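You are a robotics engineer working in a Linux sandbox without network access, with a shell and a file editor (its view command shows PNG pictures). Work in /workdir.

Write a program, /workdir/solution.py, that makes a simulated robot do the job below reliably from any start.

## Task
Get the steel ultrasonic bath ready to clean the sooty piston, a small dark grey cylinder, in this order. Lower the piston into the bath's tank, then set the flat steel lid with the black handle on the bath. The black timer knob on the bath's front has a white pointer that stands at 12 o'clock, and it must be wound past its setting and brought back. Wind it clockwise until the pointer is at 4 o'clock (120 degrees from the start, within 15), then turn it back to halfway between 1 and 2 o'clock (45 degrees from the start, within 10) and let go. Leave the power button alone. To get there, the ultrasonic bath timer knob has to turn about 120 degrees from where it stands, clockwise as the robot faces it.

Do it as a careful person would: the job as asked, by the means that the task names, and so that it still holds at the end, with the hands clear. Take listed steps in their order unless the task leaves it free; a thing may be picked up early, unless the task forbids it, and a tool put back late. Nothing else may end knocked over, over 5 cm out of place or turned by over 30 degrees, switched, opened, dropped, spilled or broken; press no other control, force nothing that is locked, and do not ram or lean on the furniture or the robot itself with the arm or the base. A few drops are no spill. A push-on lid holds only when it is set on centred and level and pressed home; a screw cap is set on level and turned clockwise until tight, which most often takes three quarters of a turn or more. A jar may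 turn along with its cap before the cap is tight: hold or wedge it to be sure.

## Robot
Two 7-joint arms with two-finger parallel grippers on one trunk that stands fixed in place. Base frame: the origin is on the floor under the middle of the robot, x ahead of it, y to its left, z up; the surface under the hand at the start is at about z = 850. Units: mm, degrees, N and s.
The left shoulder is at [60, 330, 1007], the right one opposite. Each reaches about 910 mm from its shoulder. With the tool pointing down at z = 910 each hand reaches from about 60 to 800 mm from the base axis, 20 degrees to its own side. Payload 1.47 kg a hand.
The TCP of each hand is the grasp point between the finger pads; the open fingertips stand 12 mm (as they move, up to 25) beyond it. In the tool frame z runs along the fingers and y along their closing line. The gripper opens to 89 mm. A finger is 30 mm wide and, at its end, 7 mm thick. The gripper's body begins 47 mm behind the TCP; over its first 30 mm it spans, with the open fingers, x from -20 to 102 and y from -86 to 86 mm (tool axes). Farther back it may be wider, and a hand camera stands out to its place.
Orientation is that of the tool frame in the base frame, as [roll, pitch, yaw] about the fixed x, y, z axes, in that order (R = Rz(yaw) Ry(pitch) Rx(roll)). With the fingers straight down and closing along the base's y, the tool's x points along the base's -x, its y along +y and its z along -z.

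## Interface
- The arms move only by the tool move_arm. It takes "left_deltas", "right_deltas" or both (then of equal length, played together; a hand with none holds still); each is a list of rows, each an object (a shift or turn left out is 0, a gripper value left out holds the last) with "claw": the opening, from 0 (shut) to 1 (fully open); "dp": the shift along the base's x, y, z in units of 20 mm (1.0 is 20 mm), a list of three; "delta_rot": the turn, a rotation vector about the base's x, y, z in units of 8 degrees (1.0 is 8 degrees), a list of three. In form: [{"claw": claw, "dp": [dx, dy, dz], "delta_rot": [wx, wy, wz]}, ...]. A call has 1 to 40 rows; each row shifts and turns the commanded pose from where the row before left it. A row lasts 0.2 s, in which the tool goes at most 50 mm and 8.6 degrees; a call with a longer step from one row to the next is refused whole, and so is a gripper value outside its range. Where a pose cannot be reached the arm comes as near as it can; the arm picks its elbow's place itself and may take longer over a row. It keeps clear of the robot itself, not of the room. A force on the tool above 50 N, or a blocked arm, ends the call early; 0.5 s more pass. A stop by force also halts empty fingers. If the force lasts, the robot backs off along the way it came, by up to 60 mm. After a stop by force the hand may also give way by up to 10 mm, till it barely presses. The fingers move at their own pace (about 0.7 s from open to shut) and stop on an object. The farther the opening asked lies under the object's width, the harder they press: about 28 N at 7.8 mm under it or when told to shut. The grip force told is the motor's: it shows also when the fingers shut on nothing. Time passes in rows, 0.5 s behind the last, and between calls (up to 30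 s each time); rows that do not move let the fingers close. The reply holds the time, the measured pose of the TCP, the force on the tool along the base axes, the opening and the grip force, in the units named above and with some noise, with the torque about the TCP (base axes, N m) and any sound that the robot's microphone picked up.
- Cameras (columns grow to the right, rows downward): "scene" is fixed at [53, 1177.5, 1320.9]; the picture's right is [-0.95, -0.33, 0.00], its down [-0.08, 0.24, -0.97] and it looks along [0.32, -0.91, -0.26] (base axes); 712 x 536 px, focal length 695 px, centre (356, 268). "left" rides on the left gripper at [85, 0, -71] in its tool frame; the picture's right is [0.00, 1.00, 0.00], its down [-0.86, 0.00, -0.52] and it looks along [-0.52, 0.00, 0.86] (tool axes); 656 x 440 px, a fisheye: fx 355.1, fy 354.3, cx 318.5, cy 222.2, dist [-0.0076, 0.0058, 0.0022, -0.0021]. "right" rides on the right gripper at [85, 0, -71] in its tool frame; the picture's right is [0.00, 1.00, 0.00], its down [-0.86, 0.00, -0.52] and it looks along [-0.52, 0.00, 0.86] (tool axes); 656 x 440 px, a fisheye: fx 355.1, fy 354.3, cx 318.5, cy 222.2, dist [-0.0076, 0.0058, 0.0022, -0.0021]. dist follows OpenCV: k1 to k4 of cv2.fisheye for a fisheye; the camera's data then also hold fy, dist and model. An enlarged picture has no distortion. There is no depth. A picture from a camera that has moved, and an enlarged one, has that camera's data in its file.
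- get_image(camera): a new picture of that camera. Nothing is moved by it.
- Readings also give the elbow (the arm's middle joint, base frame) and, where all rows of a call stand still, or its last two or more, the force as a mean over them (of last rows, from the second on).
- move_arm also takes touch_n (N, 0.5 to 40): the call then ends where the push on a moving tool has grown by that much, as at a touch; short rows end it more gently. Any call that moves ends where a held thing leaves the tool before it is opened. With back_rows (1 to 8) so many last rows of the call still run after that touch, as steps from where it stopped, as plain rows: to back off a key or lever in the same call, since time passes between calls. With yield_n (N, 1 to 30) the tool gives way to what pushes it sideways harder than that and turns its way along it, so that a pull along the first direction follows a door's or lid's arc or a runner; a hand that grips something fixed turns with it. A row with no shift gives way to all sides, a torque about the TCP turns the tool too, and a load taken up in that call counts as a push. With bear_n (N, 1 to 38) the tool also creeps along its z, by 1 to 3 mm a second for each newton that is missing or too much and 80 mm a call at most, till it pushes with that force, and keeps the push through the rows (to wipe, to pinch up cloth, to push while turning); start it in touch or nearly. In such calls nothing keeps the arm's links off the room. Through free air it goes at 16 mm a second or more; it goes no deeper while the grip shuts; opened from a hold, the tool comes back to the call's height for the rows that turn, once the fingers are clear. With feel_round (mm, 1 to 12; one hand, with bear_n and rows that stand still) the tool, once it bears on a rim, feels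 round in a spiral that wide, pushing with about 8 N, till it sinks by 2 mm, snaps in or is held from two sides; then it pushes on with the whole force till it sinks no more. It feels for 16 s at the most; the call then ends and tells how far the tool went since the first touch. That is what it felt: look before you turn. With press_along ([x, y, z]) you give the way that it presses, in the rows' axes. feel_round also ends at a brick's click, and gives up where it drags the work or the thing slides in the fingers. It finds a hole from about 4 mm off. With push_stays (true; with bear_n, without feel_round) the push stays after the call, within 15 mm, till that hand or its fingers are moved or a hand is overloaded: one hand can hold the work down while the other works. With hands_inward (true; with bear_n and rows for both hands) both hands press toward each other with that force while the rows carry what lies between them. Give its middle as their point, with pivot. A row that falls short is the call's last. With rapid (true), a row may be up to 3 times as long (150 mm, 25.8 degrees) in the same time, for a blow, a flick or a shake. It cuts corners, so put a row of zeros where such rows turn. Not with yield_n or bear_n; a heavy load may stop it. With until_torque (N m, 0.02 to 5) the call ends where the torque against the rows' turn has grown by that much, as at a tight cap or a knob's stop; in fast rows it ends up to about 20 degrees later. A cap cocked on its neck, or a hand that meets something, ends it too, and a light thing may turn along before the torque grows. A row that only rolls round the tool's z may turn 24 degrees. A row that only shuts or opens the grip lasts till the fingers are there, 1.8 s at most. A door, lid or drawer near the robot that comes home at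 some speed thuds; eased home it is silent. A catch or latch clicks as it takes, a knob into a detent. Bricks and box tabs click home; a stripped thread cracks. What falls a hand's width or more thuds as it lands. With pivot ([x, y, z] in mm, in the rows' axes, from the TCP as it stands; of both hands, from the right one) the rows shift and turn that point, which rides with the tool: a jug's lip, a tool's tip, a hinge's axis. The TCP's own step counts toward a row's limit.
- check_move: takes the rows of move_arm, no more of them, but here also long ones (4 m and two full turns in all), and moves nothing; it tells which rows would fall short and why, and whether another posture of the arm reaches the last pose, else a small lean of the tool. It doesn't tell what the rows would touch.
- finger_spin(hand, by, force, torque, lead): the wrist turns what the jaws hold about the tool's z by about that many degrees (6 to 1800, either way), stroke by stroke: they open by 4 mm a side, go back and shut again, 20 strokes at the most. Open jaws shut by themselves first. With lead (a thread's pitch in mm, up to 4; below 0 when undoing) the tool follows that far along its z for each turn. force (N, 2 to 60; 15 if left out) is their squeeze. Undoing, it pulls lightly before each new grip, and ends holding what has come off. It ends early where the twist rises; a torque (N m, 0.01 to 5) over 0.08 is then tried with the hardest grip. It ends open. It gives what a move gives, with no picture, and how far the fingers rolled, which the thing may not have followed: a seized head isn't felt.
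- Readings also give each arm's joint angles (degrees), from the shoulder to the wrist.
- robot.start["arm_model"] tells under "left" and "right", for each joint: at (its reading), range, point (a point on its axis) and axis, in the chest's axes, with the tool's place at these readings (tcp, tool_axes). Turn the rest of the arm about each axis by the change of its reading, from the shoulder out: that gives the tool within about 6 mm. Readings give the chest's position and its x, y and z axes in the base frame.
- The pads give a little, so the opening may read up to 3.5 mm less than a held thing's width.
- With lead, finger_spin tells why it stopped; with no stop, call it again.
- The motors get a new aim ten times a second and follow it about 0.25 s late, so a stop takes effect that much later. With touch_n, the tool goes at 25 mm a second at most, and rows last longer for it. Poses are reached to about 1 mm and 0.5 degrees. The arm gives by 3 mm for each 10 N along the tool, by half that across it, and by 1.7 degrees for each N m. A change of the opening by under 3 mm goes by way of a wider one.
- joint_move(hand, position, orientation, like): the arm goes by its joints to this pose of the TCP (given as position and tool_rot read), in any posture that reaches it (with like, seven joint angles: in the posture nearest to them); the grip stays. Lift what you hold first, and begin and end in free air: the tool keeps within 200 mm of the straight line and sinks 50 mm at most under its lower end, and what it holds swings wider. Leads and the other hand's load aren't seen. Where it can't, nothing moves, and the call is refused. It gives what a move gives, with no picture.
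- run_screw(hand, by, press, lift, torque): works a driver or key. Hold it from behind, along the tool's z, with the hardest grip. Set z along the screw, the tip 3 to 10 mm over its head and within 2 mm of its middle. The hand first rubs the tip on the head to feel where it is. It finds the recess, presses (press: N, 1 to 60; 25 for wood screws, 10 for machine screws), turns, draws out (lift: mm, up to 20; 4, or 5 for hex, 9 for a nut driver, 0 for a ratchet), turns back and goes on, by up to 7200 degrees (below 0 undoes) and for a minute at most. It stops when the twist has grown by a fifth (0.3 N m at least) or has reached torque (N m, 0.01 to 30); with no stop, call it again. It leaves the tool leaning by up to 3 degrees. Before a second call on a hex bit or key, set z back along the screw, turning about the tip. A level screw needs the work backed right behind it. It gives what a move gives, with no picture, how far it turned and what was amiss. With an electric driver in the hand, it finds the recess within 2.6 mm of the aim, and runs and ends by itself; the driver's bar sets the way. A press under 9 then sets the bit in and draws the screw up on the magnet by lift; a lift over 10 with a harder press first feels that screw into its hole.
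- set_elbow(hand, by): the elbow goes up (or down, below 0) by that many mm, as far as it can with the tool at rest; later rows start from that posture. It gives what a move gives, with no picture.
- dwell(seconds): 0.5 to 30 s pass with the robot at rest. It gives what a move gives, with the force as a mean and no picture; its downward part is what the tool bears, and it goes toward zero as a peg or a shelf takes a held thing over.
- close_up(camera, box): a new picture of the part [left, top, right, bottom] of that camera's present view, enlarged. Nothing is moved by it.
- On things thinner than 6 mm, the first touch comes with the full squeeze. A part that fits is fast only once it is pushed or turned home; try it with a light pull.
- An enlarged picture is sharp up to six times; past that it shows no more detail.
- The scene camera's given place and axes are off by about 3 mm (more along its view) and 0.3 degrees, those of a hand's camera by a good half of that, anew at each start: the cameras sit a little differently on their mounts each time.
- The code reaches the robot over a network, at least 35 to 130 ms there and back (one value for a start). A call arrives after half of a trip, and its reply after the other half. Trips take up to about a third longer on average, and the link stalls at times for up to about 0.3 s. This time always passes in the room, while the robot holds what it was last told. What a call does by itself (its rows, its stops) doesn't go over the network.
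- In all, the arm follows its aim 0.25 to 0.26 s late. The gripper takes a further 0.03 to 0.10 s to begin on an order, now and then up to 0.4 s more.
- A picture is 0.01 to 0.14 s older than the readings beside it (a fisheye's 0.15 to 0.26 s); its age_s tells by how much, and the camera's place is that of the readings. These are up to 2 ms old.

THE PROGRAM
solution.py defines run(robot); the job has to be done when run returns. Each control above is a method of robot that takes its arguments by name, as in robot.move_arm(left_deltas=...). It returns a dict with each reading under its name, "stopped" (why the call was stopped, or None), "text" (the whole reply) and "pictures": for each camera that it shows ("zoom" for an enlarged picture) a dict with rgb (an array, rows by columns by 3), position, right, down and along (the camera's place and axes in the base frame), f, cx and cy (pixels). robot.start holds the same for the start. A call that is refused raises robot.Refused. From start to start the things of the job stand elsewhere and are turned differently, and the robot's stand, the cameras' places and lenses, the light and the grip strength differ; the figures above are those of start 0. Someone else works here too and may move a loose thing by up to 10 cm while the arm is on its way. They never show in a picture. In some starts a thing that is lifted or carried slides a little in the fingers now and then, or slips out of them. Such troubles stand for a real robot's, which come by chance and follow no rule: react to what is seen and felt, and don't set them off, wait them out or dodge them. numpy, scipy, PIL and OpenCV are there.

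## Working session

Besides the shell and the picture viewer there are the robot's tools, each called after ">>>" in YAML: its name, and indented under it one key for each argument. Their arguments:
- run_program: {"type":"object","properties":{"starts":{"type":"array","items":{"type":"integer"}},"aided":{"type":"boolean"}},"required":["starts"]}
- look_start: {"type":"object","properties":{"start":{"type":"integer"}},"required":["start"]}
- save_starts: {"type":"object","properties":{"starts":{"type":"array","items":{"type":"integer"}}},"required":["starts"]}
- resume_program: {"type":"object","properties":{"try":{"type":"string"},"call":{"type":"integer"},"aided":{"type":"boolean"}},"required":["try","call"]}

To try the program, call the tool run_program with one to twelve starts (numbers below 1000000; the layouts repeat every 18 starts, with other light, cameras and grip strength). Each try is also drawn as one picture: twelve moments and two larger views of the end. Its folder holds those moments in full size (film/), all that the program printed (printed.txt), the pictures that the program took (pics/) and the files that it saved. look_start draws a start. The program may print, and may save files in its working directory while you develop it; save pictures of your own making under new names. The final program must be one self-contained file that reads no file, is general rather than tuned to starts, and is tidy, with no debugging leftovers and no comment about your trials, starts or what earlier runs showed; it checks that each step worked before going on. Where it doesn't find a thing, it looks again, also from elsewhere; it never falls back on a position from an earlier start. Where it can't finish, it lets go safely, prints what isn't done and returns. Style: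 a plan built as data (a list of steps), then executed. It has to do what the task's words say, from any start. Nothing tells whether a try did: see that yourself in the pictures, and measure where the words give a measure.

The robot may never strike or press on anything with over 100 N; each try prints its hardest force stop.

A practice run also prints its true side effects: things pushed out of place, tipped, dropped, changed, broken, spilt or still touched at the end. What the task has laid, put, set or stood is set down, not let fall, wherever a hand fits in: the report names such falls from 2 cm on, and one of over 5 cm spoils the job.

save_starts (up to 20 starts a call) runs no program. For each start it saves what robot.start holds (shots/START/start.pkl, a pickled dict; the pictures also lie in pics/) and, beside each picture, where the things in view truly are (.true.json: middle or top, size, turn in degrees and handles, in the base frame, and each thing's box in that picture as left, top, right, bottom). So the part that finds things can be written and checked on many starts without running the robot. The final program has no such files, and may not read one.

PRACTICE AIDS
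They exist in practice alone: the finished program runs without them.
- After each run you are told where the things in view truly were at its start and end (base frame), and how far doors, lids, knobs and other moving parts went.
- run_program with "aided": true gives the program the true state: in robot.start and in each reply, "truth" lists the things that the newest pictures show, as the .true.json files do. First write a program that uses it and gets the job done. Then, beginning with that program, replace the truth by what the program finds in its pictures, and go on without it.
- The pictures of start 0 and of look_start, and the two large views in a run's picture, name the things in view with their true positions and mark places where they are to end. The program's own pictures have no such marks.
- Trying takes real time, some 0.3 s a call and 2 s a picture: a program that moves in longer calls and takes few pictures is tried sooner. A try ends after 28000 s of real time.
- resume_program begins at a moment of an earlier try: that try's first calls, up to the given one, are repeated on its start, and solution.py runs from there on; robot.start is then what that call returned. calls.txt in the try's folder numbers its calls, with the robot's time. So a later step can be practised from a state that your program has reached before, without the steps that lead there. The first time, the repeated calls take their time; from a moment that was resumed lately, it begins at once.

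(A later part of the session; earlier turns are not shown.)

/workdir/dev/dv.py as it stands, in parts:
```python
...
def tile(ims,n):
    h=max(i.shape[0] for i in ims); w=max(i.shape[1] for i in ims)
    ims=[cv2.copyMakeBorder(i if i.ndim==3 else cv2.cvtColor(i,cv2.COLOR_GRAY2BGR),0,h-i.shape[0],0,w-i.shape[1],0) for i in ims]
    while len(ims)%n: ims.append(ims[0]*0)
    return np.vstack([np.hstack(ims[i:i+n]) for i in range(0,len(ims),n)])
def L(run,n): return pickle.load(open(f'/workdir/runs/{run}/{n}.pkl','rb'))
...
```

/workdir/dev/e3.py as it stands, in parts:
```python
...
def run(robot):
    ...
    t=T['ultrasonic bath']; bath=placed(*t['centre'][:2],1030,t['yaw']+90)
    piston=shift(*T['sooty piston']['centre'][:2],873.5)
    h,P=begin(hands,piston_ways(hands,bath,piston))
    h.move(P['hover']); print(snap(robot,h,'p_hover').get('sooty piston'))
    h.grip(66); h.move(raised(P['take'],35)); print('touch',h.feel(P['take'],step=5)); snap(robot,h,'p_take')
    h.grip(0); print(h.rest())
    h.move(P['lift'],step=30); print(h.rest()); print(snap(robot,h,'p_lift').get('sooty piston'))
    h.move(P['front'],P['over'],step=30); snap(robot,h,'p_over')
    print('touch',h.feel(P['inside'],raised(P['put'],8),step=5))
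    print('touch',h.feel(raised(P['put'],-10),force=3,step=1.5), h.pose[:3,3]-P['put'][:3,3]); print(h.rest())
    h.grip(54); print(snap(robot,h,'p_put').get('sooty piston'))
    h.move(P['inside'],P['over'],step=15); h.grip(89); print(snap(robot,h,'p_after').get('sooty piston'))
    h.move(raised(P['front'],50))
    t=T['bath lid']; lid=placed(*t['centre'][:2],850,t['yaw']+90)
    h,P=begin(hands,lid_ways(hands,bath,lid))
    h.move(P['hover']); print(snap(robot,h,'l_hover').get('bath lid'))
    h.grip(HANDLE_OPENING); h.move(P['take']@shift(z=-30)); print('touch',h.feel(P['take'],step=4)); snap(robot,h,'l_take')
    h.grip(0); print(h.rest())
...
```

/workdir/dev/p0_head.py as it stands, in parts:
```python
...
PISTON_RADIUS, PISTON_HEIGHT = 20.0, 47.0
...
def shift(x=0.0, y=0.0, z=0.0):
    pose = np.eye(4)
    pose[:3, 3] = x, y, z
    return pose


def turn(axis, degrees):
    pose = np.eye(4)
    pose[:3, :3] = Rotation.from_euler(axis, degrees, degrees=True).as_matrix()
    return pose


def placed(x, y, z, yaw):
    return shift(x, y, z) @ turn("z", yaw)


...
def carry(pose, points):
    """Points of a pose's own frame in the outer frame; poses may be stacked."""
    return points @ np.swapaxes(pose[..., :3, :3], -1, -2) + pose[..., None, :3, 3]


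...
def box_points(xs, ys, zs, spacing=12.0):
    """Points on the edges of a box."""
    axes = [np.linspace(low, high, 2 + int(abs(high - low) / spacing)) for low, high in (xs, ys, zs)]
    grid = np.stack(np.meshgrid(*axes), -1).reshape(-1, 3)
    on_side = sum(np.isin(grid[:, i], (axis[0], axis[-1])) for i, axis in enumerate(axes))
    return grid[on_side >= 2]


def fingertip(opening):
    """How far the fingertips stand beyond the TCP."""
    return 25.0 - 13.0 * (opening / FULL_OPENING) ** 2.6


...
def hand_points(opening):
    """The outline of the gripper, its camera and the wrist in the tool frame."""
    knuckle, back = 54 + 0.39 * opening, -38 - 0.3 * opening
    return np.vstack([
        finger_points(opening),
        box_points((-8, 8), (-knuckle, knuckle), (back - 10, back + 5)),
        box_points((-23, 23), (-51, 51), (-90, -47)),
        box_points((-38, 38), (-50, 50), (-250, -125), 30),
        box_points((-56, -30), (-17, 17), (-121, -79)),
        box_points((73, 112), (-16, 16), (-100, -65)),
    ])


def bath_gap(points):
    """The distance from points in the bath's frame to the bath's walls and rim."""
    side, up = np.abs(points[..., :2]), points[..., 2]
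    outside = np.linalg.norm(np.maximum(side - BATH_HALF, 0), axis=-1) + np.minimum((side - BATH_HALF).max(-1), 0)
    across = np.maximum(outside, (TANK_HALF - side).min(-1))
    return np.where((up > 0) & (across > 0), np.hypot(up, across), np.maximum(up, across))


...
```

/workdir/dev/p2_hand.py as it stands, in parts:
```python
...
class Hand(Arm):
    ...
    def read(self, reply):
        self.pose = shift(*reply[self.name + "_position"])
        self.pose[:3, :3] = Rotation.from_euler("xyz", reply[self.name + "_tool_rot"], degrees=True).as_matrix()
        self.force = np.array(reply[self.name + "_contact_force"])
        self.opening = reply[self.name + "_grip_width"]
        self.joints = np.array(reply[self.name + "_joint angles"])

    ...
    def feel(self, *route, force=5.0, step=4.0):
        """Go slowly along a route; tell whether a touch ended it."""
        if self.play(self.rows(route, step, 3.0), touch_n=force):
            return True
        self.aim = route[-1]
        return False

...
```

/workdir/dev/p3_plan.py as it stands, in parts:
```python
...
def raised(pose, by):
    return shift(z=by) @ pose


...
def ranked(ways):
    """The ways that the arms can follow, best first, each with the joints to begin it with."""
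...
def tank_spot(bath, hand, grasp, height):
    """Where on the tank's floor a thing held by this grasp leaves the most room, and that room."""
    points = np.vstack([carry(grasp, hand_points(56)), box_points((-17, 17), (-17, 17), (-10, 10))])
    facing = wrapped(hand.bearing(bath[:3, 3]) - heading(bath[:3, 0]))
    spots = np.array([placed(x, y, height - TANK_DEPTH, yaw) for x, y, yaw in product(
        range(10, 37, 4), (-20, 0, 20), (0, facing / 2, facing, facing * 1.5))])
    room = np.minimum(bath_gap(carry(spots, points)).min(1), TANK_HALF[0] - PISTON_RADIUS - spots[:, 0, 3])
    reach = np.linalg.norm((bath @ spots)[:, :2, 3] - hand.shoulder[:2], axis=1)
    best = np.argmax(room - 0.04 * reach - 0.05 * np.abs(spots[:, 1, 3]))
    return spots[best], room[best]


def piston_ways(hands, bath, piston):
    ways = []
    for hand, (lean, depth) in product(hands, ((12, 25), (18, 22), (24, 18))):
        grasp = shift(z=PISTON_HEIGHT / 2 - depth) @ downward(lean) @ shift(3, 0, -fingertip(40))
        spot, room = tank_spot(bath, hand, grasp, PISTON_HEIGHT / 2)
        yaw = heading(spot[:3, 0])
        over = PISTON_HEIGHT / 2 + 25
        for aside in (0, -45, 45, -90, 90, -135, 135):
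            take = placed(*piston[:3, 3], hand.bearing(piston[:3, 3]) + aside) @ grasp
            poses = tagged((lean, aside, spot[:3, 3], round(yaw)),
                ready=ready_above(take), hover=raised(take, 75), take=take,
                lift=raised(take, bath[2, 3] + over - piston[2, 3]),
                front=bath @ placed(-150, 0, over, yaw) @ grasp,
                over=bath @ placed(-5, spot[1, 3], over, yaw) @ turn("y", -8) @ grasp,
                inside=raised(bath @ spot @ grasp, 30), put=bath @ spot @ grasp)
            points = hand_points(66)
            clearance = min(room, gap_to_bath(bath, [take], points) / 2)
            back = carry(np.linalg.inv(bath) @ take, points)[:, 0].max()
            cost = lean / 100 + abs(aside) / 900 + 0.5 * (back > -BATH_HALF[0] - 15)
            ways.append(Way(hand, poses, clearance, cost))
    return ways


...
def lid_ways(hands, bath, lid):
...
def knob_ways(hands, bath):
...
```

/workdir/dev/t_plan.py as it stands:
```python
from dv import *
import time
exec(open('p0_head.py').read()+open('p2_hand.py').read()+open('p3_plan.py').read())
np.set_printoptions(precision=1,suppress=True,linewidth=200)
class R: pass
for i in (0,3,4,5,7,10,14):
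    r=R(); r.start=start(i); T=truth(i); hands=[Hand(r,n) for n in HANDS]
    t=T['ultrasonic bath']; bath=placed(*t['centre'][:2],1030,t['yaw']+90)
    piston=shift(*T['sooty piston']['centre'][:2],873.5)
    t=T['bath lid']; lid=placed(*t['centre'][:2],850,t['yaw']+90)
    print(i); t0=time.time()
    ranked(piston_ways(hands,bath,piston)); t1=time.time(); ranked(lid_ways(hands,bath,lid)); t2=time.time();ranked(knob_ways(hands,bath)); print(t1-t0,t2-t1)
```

```bash
cd /workdir/dev && python3 - <<'E'
s=open('p0_head.py').read()
a=s.index('        box_points((-23, 23), (-51, 51)'); b=s.index('    ])\n\n\ndef bath_gap')
s=s[:a]+'''        box_points((-22, 22), (-51, 51), (-70, -47)),
        box_points((-29, 29), (-51, 51), (-120, -85)),
        box_points((-38, 38), (-48, 48), (-250, -135), 30),
        box_points((-53, -30), (-16, 16), (-116, -80), 5),
        carry(shift(85, 0, -71) @ turn("y", -31), box_points((-13, 13), (-14, 14), (-26, 0))),
'''+s[b:]
open('p0_head.py','w').write(s)
s=open('p3_plan.py').read()
s=s.replace("range(10, 37, 4), (-20, 0, 20)","range(14, 37, 2), (-15, 0, 15)").replace("hand_points(56)), box_points((-17, 17), (-17, 17), (-10, 10))])","hand_points(54))])").replace("np.vstack([carry(grasp, hand_points(54))])","carry(grasp, hand_points(54))")
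s=s.replace("((12, 25), (18, 22), (24, 18))","((13, 25), (17, 24), (21, 21), (24, 18))").replace("shift(3, 0, -fingertip(40))","shift(lean / 2.2, 0, -fingertip(40))")
s=s.replace('''                over=bath @ placed(-5, spot[1, 3], over, yaw) @ turn("y", -8) @ grasp,
                inside=raised(bath @ spot @ grasp, 30), put=bath @ spot @ grasp)''','''                over=bath @ placed(-12, spot[1, 3], over, yaw) @ turn("y", -6) @ grasp,
                inside=put @ shift(z=-40), put=put)''').replace("        over = PISTON_HEIGHT / 2 + 25\n","        over = PISTON_HEIGHT / 2 + 25\n        put = bath @ spot @ grasp\n")
s=s.replace("0.04 * reach","0.02 * reach")
open('p3_plan.py','w').write(s)
s=open('e3.py').read()
s=s.replace("raised(P['put'],8),step=5))\n    print('touch',h.feel(raised(P['put'],-10),force=3","P['put']@shift(z=-8),step=5))\n    print('touch',h.feel(P['put'],raised(P['put'],-10),force=3")
open('e3.py','w').write(s)
t=open('t_plan.py').read()
t=t.replace("; t1=time.time(); ranked(lid_ways(hands,bath,lid)); t2=time.time();ranked(knob_ways(hands,bath)); print(t1-t0,t2-t1)","").replace("(0,3,4,5,7,10,14)","(0,3,4,5,12,14)")
open('t_plan.py','w').write(t)
E
python3 t_plan.py; cat p0_head.py p2_hand.py p3_plan.py e3.py > ../solution.py
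```

```text
0
   way left (13, 0, array([ 26. ,   0. , -96.5]), 0) score 1.86 clear 13.6 margin 25 [ 62. -31.  -0. 121.  -0.  77.   0.]
   way left (13, -45, array([ 26. ,   0. , -96.5]), 0) score 1.82 clear 13.6 margin 29 [ 59. -28.  -2. 117.   9.  82. -51.]
   way left (13, 45, array([ 26. ,   0. , -96.5]), 0) score 1.82 clear 13.6 margin 29 [ 66. -28.   2. 117.  -9.  82.  51.]
3
   way left (21, 0, array([ 30. ,   0. , -96.5]), 0) score 1.53 clear 7.0 margin 24 [41. 12.  0. 81.  0. 66.  0.]
   way left (21, -45, array([ 30. ,   0. , -96.5]), 0) score 1.48 clear 7.0 margin 24 [ 36.  19.  -2.  69.  17.  79. -53.]
   way left (21, 45, array([ 30. ,   0. , -96.5]), 0) score 1.48 clear 7.0 margin 24 [ 45.  19.   2.  69. -17.  79.  53.]
4
   way right (24, 0, array([ 32. ,   0. , -96.5]), 0) score 1.38 clear 4.7 margin 25 [ 21. -10.   0. 108.  -0.  58.  -0.]
   way right (21, 0, array([ 30. ,   0. , -96.5]), 0) score 1.35 clear 7.0 margin 16 [ 21.  -8.   0. 105.  -0.  63.  -0.]
   way right (24, -45, array([ 32. ,   0. , -96.5]), 0) score 1.33 clear 4.7 margin 25 [ 25.  -4.   4.  99. -20.  71.  57.]
5
   way left (13, 0, array([ 26. ,   0. , -96.5]), 0) score 1.87 clear 13.6 margin 43 [49. 21. -0. 65.  0. 81.  0.]
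   way left (13, -45, array([ 26. ,   0. , -96.5]), 0) score 1.82 clear 13.6 margin 34 [ 46.  27.  -1.  56.  10.  89. -48.]
   way left (13, 45, array([ 26. ,   0. , -96.5]), 0) score 1.82 clear 13.6 margin 33 [ 53.  27.   1.  55. -10.  89.  48.]
12
   way right (13, 0, array([ 26. ,   0. , -96.5]), 0) score 1.87 clear 13.6 margin 29 [  9. -26.   0. 118.  -0.  76.   0.]
   way right (13, -45, array([ 26. ,   0. , -96.5]), 0) score 1.82 clear 13.6 margin 33 [ 12. -23.   2. 114.  -9.  81.  51.]
   way right (13, 45, array([ 26. ,   0. , -96.5]), 0) score 1.82 clear 13.6 margin 33 [  6. -23.  -2. 114.   9.  81. -51.]
14
   way left (17, 0, array([ 28. ,   0. , -96.5]), 0) score 1.66 clear 10.3 margin 20 [51. 27. -0. 58.  0. 78. -0.]
   way right (13, 45, array([ 26. ,   0. , -96.5]), 0) score 1.65 clear 8.2 margin 43 [ 17. -14.  -2. 106.  10.  80. -51.]
   way right (17, 45, array([ 28. ,   0. , -96.5]), 0) score 1.64 clear 9.0 margin 41 [ 16. -16.  -3. 109.  13.  76. -53.]
```

>>> run_program:
  starts: [0]
  aided: true

```text
start 0: the program crashed; ended at 68 s after 40 calls; force stops 0; side effects: none; picture: runs/005_start0/film.png
truly, at the start (base frame, mm): sooty piston middle [229.0, 7.0, 873.0], turned 47.0 degrees; bath lid middle [325.0, 492.0, 866.0], turned -105.0 degrees; ultrasonic bath middle [650.0, 160.0, 940.0], turned -90.0 degrees; ultrasonic bath timer knob middle [553.0, 126.0, 882.0], turned to 0.0 degrees (shut 0.0, open 270.0); degreaser bottle trigger middle [640.0, 9.0, 1030.0], turned to -0.0 degrees (shut 0.0, open 20.0); new spark plug middle [510.0, -30.0, 894.0], turned -90.0 degrees; brass jet block middle [350.0, -180.0, 858.0], turned -90.0 degrees; spark plug stand middle [510.0, -30.0, 861.0], turned -90.0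 degrees; new air filter middle [500.0, -200.0, 877.0], turned -86.0 degrees; ultrasonic bath power button middle [559.0, 65.0, 876.0], slid to -0.0 (shut 0.0, open 2.0); degreaser bottle middle [650.0, -20.0, 962.0], turned -70.0 degrees
truly, at the end (base frame, mm): bath lid middle [339.0, 500.0, 873.0], turned -105.0 degrees; ultrasonic bath middle [650.0, 160.0, 940.0], turned -90.0 degrees; ultrasonic bath timer knob middle [553.0, 126.0, 882.0], turned to 0.0 degrees (shut 0.0, open 270.0); vice jaw middle [240.0, 730.0, 920.0], slid to 0.0 (shut 0.0, open 80.0); oil can middle [560.0, 680.0, 943.0], turned -80.0 degrees; spare sprocket middle [350.0, -650.0, 852.0], turned -90.0 degrees; vice screw bar middle [165.0, 730.0, 896.0], turned to 0.0 degrees (shut 0.0, open 200.0); sponge middle [350.0, -500.0, 866.0]; wheel spindle middle [644.0, 410.0, 859.0], turned -88.0 degrees; spindle nut middle [648.0, 316.0, 859.0], turned 170.0 degrees; bench grinder switch middle [725.0, 620.0, 878.0], turned to -7.0 degrees (shut -7.0, open 7.0)
truly, parts that move: ultrasonic bath timer knob turns from 0 (shut) to 270 (open) degrees: 0 at the start, 0 to 0 on the way, 0 at the end; degreaser bottle trigger turns from 0 (shut) to 20 (open) degrees: -0 at the start, -0 to -0 on the way, -0 at the end; ultrasonic bath power button slides from 0 (shut) to 2 (open) mm: -0 at the start, -0 to -0 on the way, -0 at the end; bottom third small-parts cabinet drawer slides from 0 (shut) to 125 (open) mm: 0 at the start, 0 to 0 on the way, 0 at the end; bottom second small-parts cabinet drawer slides from 0 (shut) to 125 (open) mm: 0 at the start, 0 to 0 on the way, 0 at the end; bottom right small-parts cabinet drawer slides from 0 (shut) to 125 (open) mm: 0 at the start, 0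 to 0 on the way, 0 at the end; kitchen scale tare button slides from 0 (shut) to 2 (open) mm: -0 at the start, -0 to -0 on the way, -0 at the end; vice jaw slides from 0 (shut) to 80 (open) mm: 0 at the start, 0 to 0 on the way, 0 at the end
30.  -0. 116.  -0.  94.  44.]
   way left (180, -90, 0, 0) score 1.82 clear 248.0 margin 25 [-31. -30.  -0. 116.  -0.  94.  44.]
  52.9 l joint [ -31.  -30.   -0.  116.   -0.   94. -136.] p[ 324.6  492.2 1139.8] F[0. 0. 1.] M[0.02, -0.01, 0.02] w88.6 g0.1 q[ -33.  -30.    1.  116.    0.   94. -137.]  []
   check: every row is in reach
  54.8 l 6  p[325.1 491.6 991.7] F[ 0.3  0.4 -0.3] M[0.02, -0.01, 0.0] w88.6 g0.1 q[ -33.  -33.    2.  143.    1.   70. -137.]  []
{'name': 'bath lid', 'centre': [325.0, 492.0, 866.0], 'size': [262.0, 168.0, 31.0], 'yaw': -105.0, 'tilt': 0, 'foot_top_z': [850.0, 881.0], 'handles': [[325.0, 492.0, 876.0]]}
  56.2 l 1  p[325.1 491.7 991.7] F[ 0.   0.3 -0.2] M[0.0, 0.02, 0.02] w23.3 g0.0 q[ -33.  -33.    2.  143.    1.   70. -137.]  []
  57.6 l 4  p[324.7 491.8 911.4] F[ 0.  -0.6  1. ] M[0.01, 0.02, -0.02] w23.3 g0.0 q[ -32.  -28.    1.  153.    0.   55. -136.]  []
  59.9 l 8 {'touch_n': 5.0} p[325.4 492.1 881.1] F[-0.8  0.8  1.2] M[0.0, 0.03, -0.04] w23.3 g0.2 q[ -32.  -25.    0.  156.   -0.   48. -136.]  []
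touch False
  61.0 l 1  p[325.8 492.1 881. ] F[ 0.5 -1.   2.1] M[0.19, -0.04, 0.06] w7.5 g28.1 q[ -32.  -25.    0.  156.   -0.   48. -136.]  []
[0.3 0.7 1.8]
  63.9 l 5  p[325.6 491.7 905.6] F[ 0.5  0.1 -1.4] M[-0.01, 0.0, -0.03] w7.5 g28.2 q[ -33.  -28.    2.  154.    1.   54. -137.]  []
[ 0.7 -0.7 -0.6]
{'name': 'bath lid', 'centre': [325.0, 492.0, 890.0], 'size': [262.0, 168.0, 31.0], 'yaw': -105.0, 'tilt': 0, 'foot_top_z': [874.0, 906.0], 'handles': [[325.0, 492.0, 900.0]]}
  67.8 l 24  p[ 351.6  498.9 1091.4] F[-0.2 -0.1  0.3] M[0.01, 0.04, -0.01] w0.0 g22.4 q[ -32.  -28.    2.  123.    0.   84. -136.] stopped in row 10 (left hand): the held thing left the tool; the commanded pose is now the measured one [('heard', 'thud')]
Traceback (most recent call last):
  File "solution.py", line 486, in run
    h.move(P['lift'],P['front'],step=25,step_degrees=6); print(snap(robot,h,'l_front').get('bath lid'))
    ~~~~~~^^^^^^^^^^^^^^^^^^^^^^^^^^^^^^^^^^^^^^^^^^^^^
  File "solution.py", line 261, in move
    raise Trouble(f"the {self.name} hand was stopped: {stopped}")
<run_path>.Trouble: the left hand was stopped: stopped in row 10 (left hand): the held thing left the tool; the commanded pose is now the measured one
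```

```bash
cd /workdir; cut -c1-230 runs/005_start0/printed.txt | head -48; cd dev; python3 -c "
from dv import *
r='005_start0'
cv2.imwrite('../pics/a.png',tile([L(r,n)['pic']['rgb'][...,::-1] for n in ['p_hover','p_take','p_lift','p_over','p_put','p_after','l_hover','l_take','l_clear']],3))"
```

```text
   way left (13, 0, array([ 26. ,   0. , -96.5]), 0) score 1.86 clear 13.6 margin 25 [ 62. -31.  -0. 121.  -0.  77.   0.]
   way left (13, -45, array([ 26. ,   0. , -96.5]), 0) score 1.82 clear 13.6 margin 29 [ 59. -28.  -2. 117.   9.  82. -51.]
   way left (13, 45, array([ 26. ,   0. , -96.5]), 0) score 1.82 clear 13.6 margin 29 [ 66. -28.   2. 117.  -9.  82.  51.]
   4.9 r joint [ 11. -30.   0. 115.   0.  96.   0.] p[ 360.3 -270.5 1149.7] F[ 0.4 -0.6 -0.2] M[0.02, 0.05, -0.03] w89.0 g0.0 q[ 10. -30.   1. 115.   0.  96.  -0.]  []
   8.1 r 13  p[ 169.5 -630.1 1148.9] F[-0.3  0.7  0.9] M[0.02, -0.01, 0.06] w89.0 g0.1 q[-20. -36. -31. 112. -18.  99.  21.]  []
  11.5 l joint [ 62. -31.  -0. 121.  -0.  77.   0.] p[ 229.2    6.4 1139.6] F[-0.8 -0.4  0.4] M[-0.01, -0.01, 0.03] w88.6 g0.1 q[ 60. -31.   2. 121.   1.  77.  -1.]  []
   check: every row is in reach
  13.7 l 7  p[229.    6.4 971.7] F[-1.1  0.1  0.4] M[-0.01, 0.03, -0.01] w88.6 g0.2 q[ 61. -30.   2. 148.   1.  50.  -1.]  []
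{'name': 'sooty piston', 'centre': [229.0, 7.0, 873.0], 'size': [40.0, 40.0, 47.0], 'yaw': 47.0, 'tilt': 0, 'foot_top_z': [850.0, 897.0]}
  14.9 l 1  p[229.    6.4 971.8] F[0.3 0.3 0.6] M[-0.03, 0.02, -0.02] w65.9 g0.1 q[ 61. -30.   2. 148.   1.  50.  -1.]  []
  16.1 l 3  p[229.    6.  931.8] F[ 0.1 -0.1  0.6] M[0.03, 0.0, 0.04] w65.9 g0.1 q[ 60. -27.   2. 153.   2.  42.  -1.]  []
  18.1 l 7 {'touch_n': 5.0} p[228.9   6.4 896.8] F[-0.8  0.1  0. ] M[0.01, -0.01, 0.01] w65.9 g0.1 q[ 60. -23.   2. 156.   2.  34.  -2.]  []
touch False
  20.0 l 1  p[228.9   6.4 896.8] F[-0.1  0.7  0.1] M[0.01, -0.01, -0.01] w39.9 g27.4 q[ 60. -23.   2. 156.   2.  34.  -2.]  []
[-0.4  0.7 -0.3]
  23.6 l 9  p[ 230.2    6.1 1100.9] F[-0.4  0.  -1.2] M[0.01, -0.02, 0.02] w39.9 g28.0 q[ 60. -32.   2. 128.   1.  71.  -2.]  []
[0.5 0.1 0. ]
{'name': 'sooty piston', 'centre': [230.0, 7.0, 1077.0], 'size': [40.0, 40.0, 47.0], 'yaw': 47.0, 'tilt': 0, 'foot_top_z': [1054.0, 1101.0]}
  29.2 l 18  p[ 636.3  159.1 1101.8] F[ 0.1  0.1 -1.1] M[-0.01, 0.03, 0.0] w39.9 g27.6 q[ 30.  10. -12.  89.  -4.  63.  19.]  []
  36.0 l 30 {'touch_n': 5.0} p[675.5 159.7 964.4] F[-0.1  0.  -1.2] M[0.02, -0.05, -0.01] w39.9 g27.6 q[ 28.  24. -14.  90.   3.  54.  14.]  []
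touch False
  38.4 l 13 {'touch_n': 3} p[677.7 159.3 956.7] F[ 0.4 -0.5  0.3] M[0.02, 0.01, 0.0] w39.9 g28.1 q[ 28.  25. -14.  90.   3.  53.  14.] stopped in row 9 (left hand): the force on the tool changed by as much as was asked; the comman
touch True [ 1.2 -0.7  0.6]
[-1.1  0.2  0.1]
  40.7 l 1  p[677.8 159.2 956.7] F[ 0.7 -0.1 -0.3] M[-0.01, 0.02, 0.03] w54.0 g0.1 q[ 28.  25. -14.  90.   3.  53.  14.]  []
{'name': 'sooty piston', 'centre': [677.0, 159.0, 933.0], 'size': [40.0, 40.0, 47.0], 'yaw': 110.0, 'tilt': 0, 'foot_top_z': [910.0, 957.0]}
  44.0 l 13  p[ 635.5  159.8 1101.2] F[ 0.2 -0.1  0.3] M[-0.04, 0.0, -0.03] w54.0 g0.1 q[ 32.  10. -14.  89.  -4.  63.  19.]  []
  45.3 l 1  p[ 635.5  159.8 1101.2] F[ 0.7 -0.2  0.9] M[-0.03, 0.01, 0.0] w88.6 g0.1 q[ 32.  10. -14.  89.  -4.  63.  18.]  []
{'name': 'sooty piston', 'centre': [677.0, 159.0, 933.0], 'size': [40.0, 40.0, 47.0], 'yaw': 110.0, 'tilt': 0, 'foot_top_z': [910.0, 957.0]}
  47.2 l 6  p[ 499.9  160.2 1151.4] F[ 0.8  0.6 -0.3] M[0.0, 0.01, -0.01] w88.6 g0.1 q[ 35. -10. -10. 101.  -8.  77.  26.]  []
   way left (0, -90, 0, 0) score 1.98 clear 248.0 margin 25 [ -31.  -30.   -0.  116.   -0.   94. -136.]
   way left (0, 90, 0, 0) score 1.98 clear 248.0 margin 25 [-31. -30.  -0. 116.  -0.  94.  44.]
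   way left (180, -90, 0, 0) score 1.82 clear 248.0 margin 25 [-31. -30.  -0. 116.  -0.  94.  44.]
  52.9 l joint [ -31.  -30.   -0.  116.   -0.   94. -136.] p[ 324.6  492.2 1139.8] F[0. 0. 1.] M[0.02, -0.01, 0.02] w88.6 g0.1 q[ -33.  -30.    1.  116.    0.   94. -137.]  []
   check: every row is in reach
  54.8 l 6  p[325.1 491.6 991.7] F[ 0.3  0.4 -0.3] M[0.02, -0.01, 0.0] w88.6 g0.1 q[ -33.  -33.    2.  143.    1.   70. -137.]  []
{'name': 'bath lid', 'centre': [325.0, 492.0, 866.0], 'size': [262.0, 168.0, 31.0], 'yaw': -105.0, 'tilt': 0, 'foot_top_z': [850.0, 881.0], 'handles': [[325.0, 492.0, 876.0]]}
  56.2 l 1  p[325.1 491.7 991.7] F[ 0.   0.3 -0.2] M[0.0, 0.02, 0.02] w23.3 g0.0 q[ -33.  -33.    2.  143.    1.   70. -137.]  []
  57.6 l 4  p[324.7 491.8 911.4] F[ 0.  -0.6  1. ] M[0.01, 0.02, -0.02] w23.3 g0.0 q[ -32.  -28.    1.  153.    0.   55. -136.]  []
  59.9 l 8 {'touch_n': 5.0} p[325.4 492.1 881.1] F[-0.8  0.8  1.2] M[0.0, 0.03, -0.04] w23.3 g0.2 q[ -32.  -25.    0.  156.   -0.   48. -136.]  []
touch False
  61.0 l 1  p[325.8 492.1 881. ] F[ 0.5 -1.   2.1] M[0.19, -0.04, 0.06] w7.5 g28.1 q[ -32.  -25.    0.  156.   -0.   48. -136.]  []
[0.3 0.7 1.8]
  63.9 l 5  p[325.6 491.7 905.6] F[ 0.5  0.1 -1.4] M[-0.01, 0.0, -0.03] w7.5 g28.2 q[ -33.  -28.    2.  154.    1.   54. -137.]  []
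[ 0.7 -0.7 -0.6]
{'name': 'bath lid', 'centre': [325.0, 492.0, 890.0], 'size': [262.0, 168.0, 31.0], 'yaw': -105.0, 'tilt': 0, 'foot_top_z': [874.0, 906.0], 'handles': [[325.0, 492.0, 900.0]]}
  67.8 l 24  p[ 351.6  498.9 1091.4] F[-0.2 -0.1  0.3] M[0.01, 0.04, -0.01] w0.0 g22.4 q[ -32.  -28.    2.  123.    0.   84. -136.] stopped in row 10 (left hand): the held thing left the tool; the commanded pose is now the measure
Traceback (most recent call last):
```

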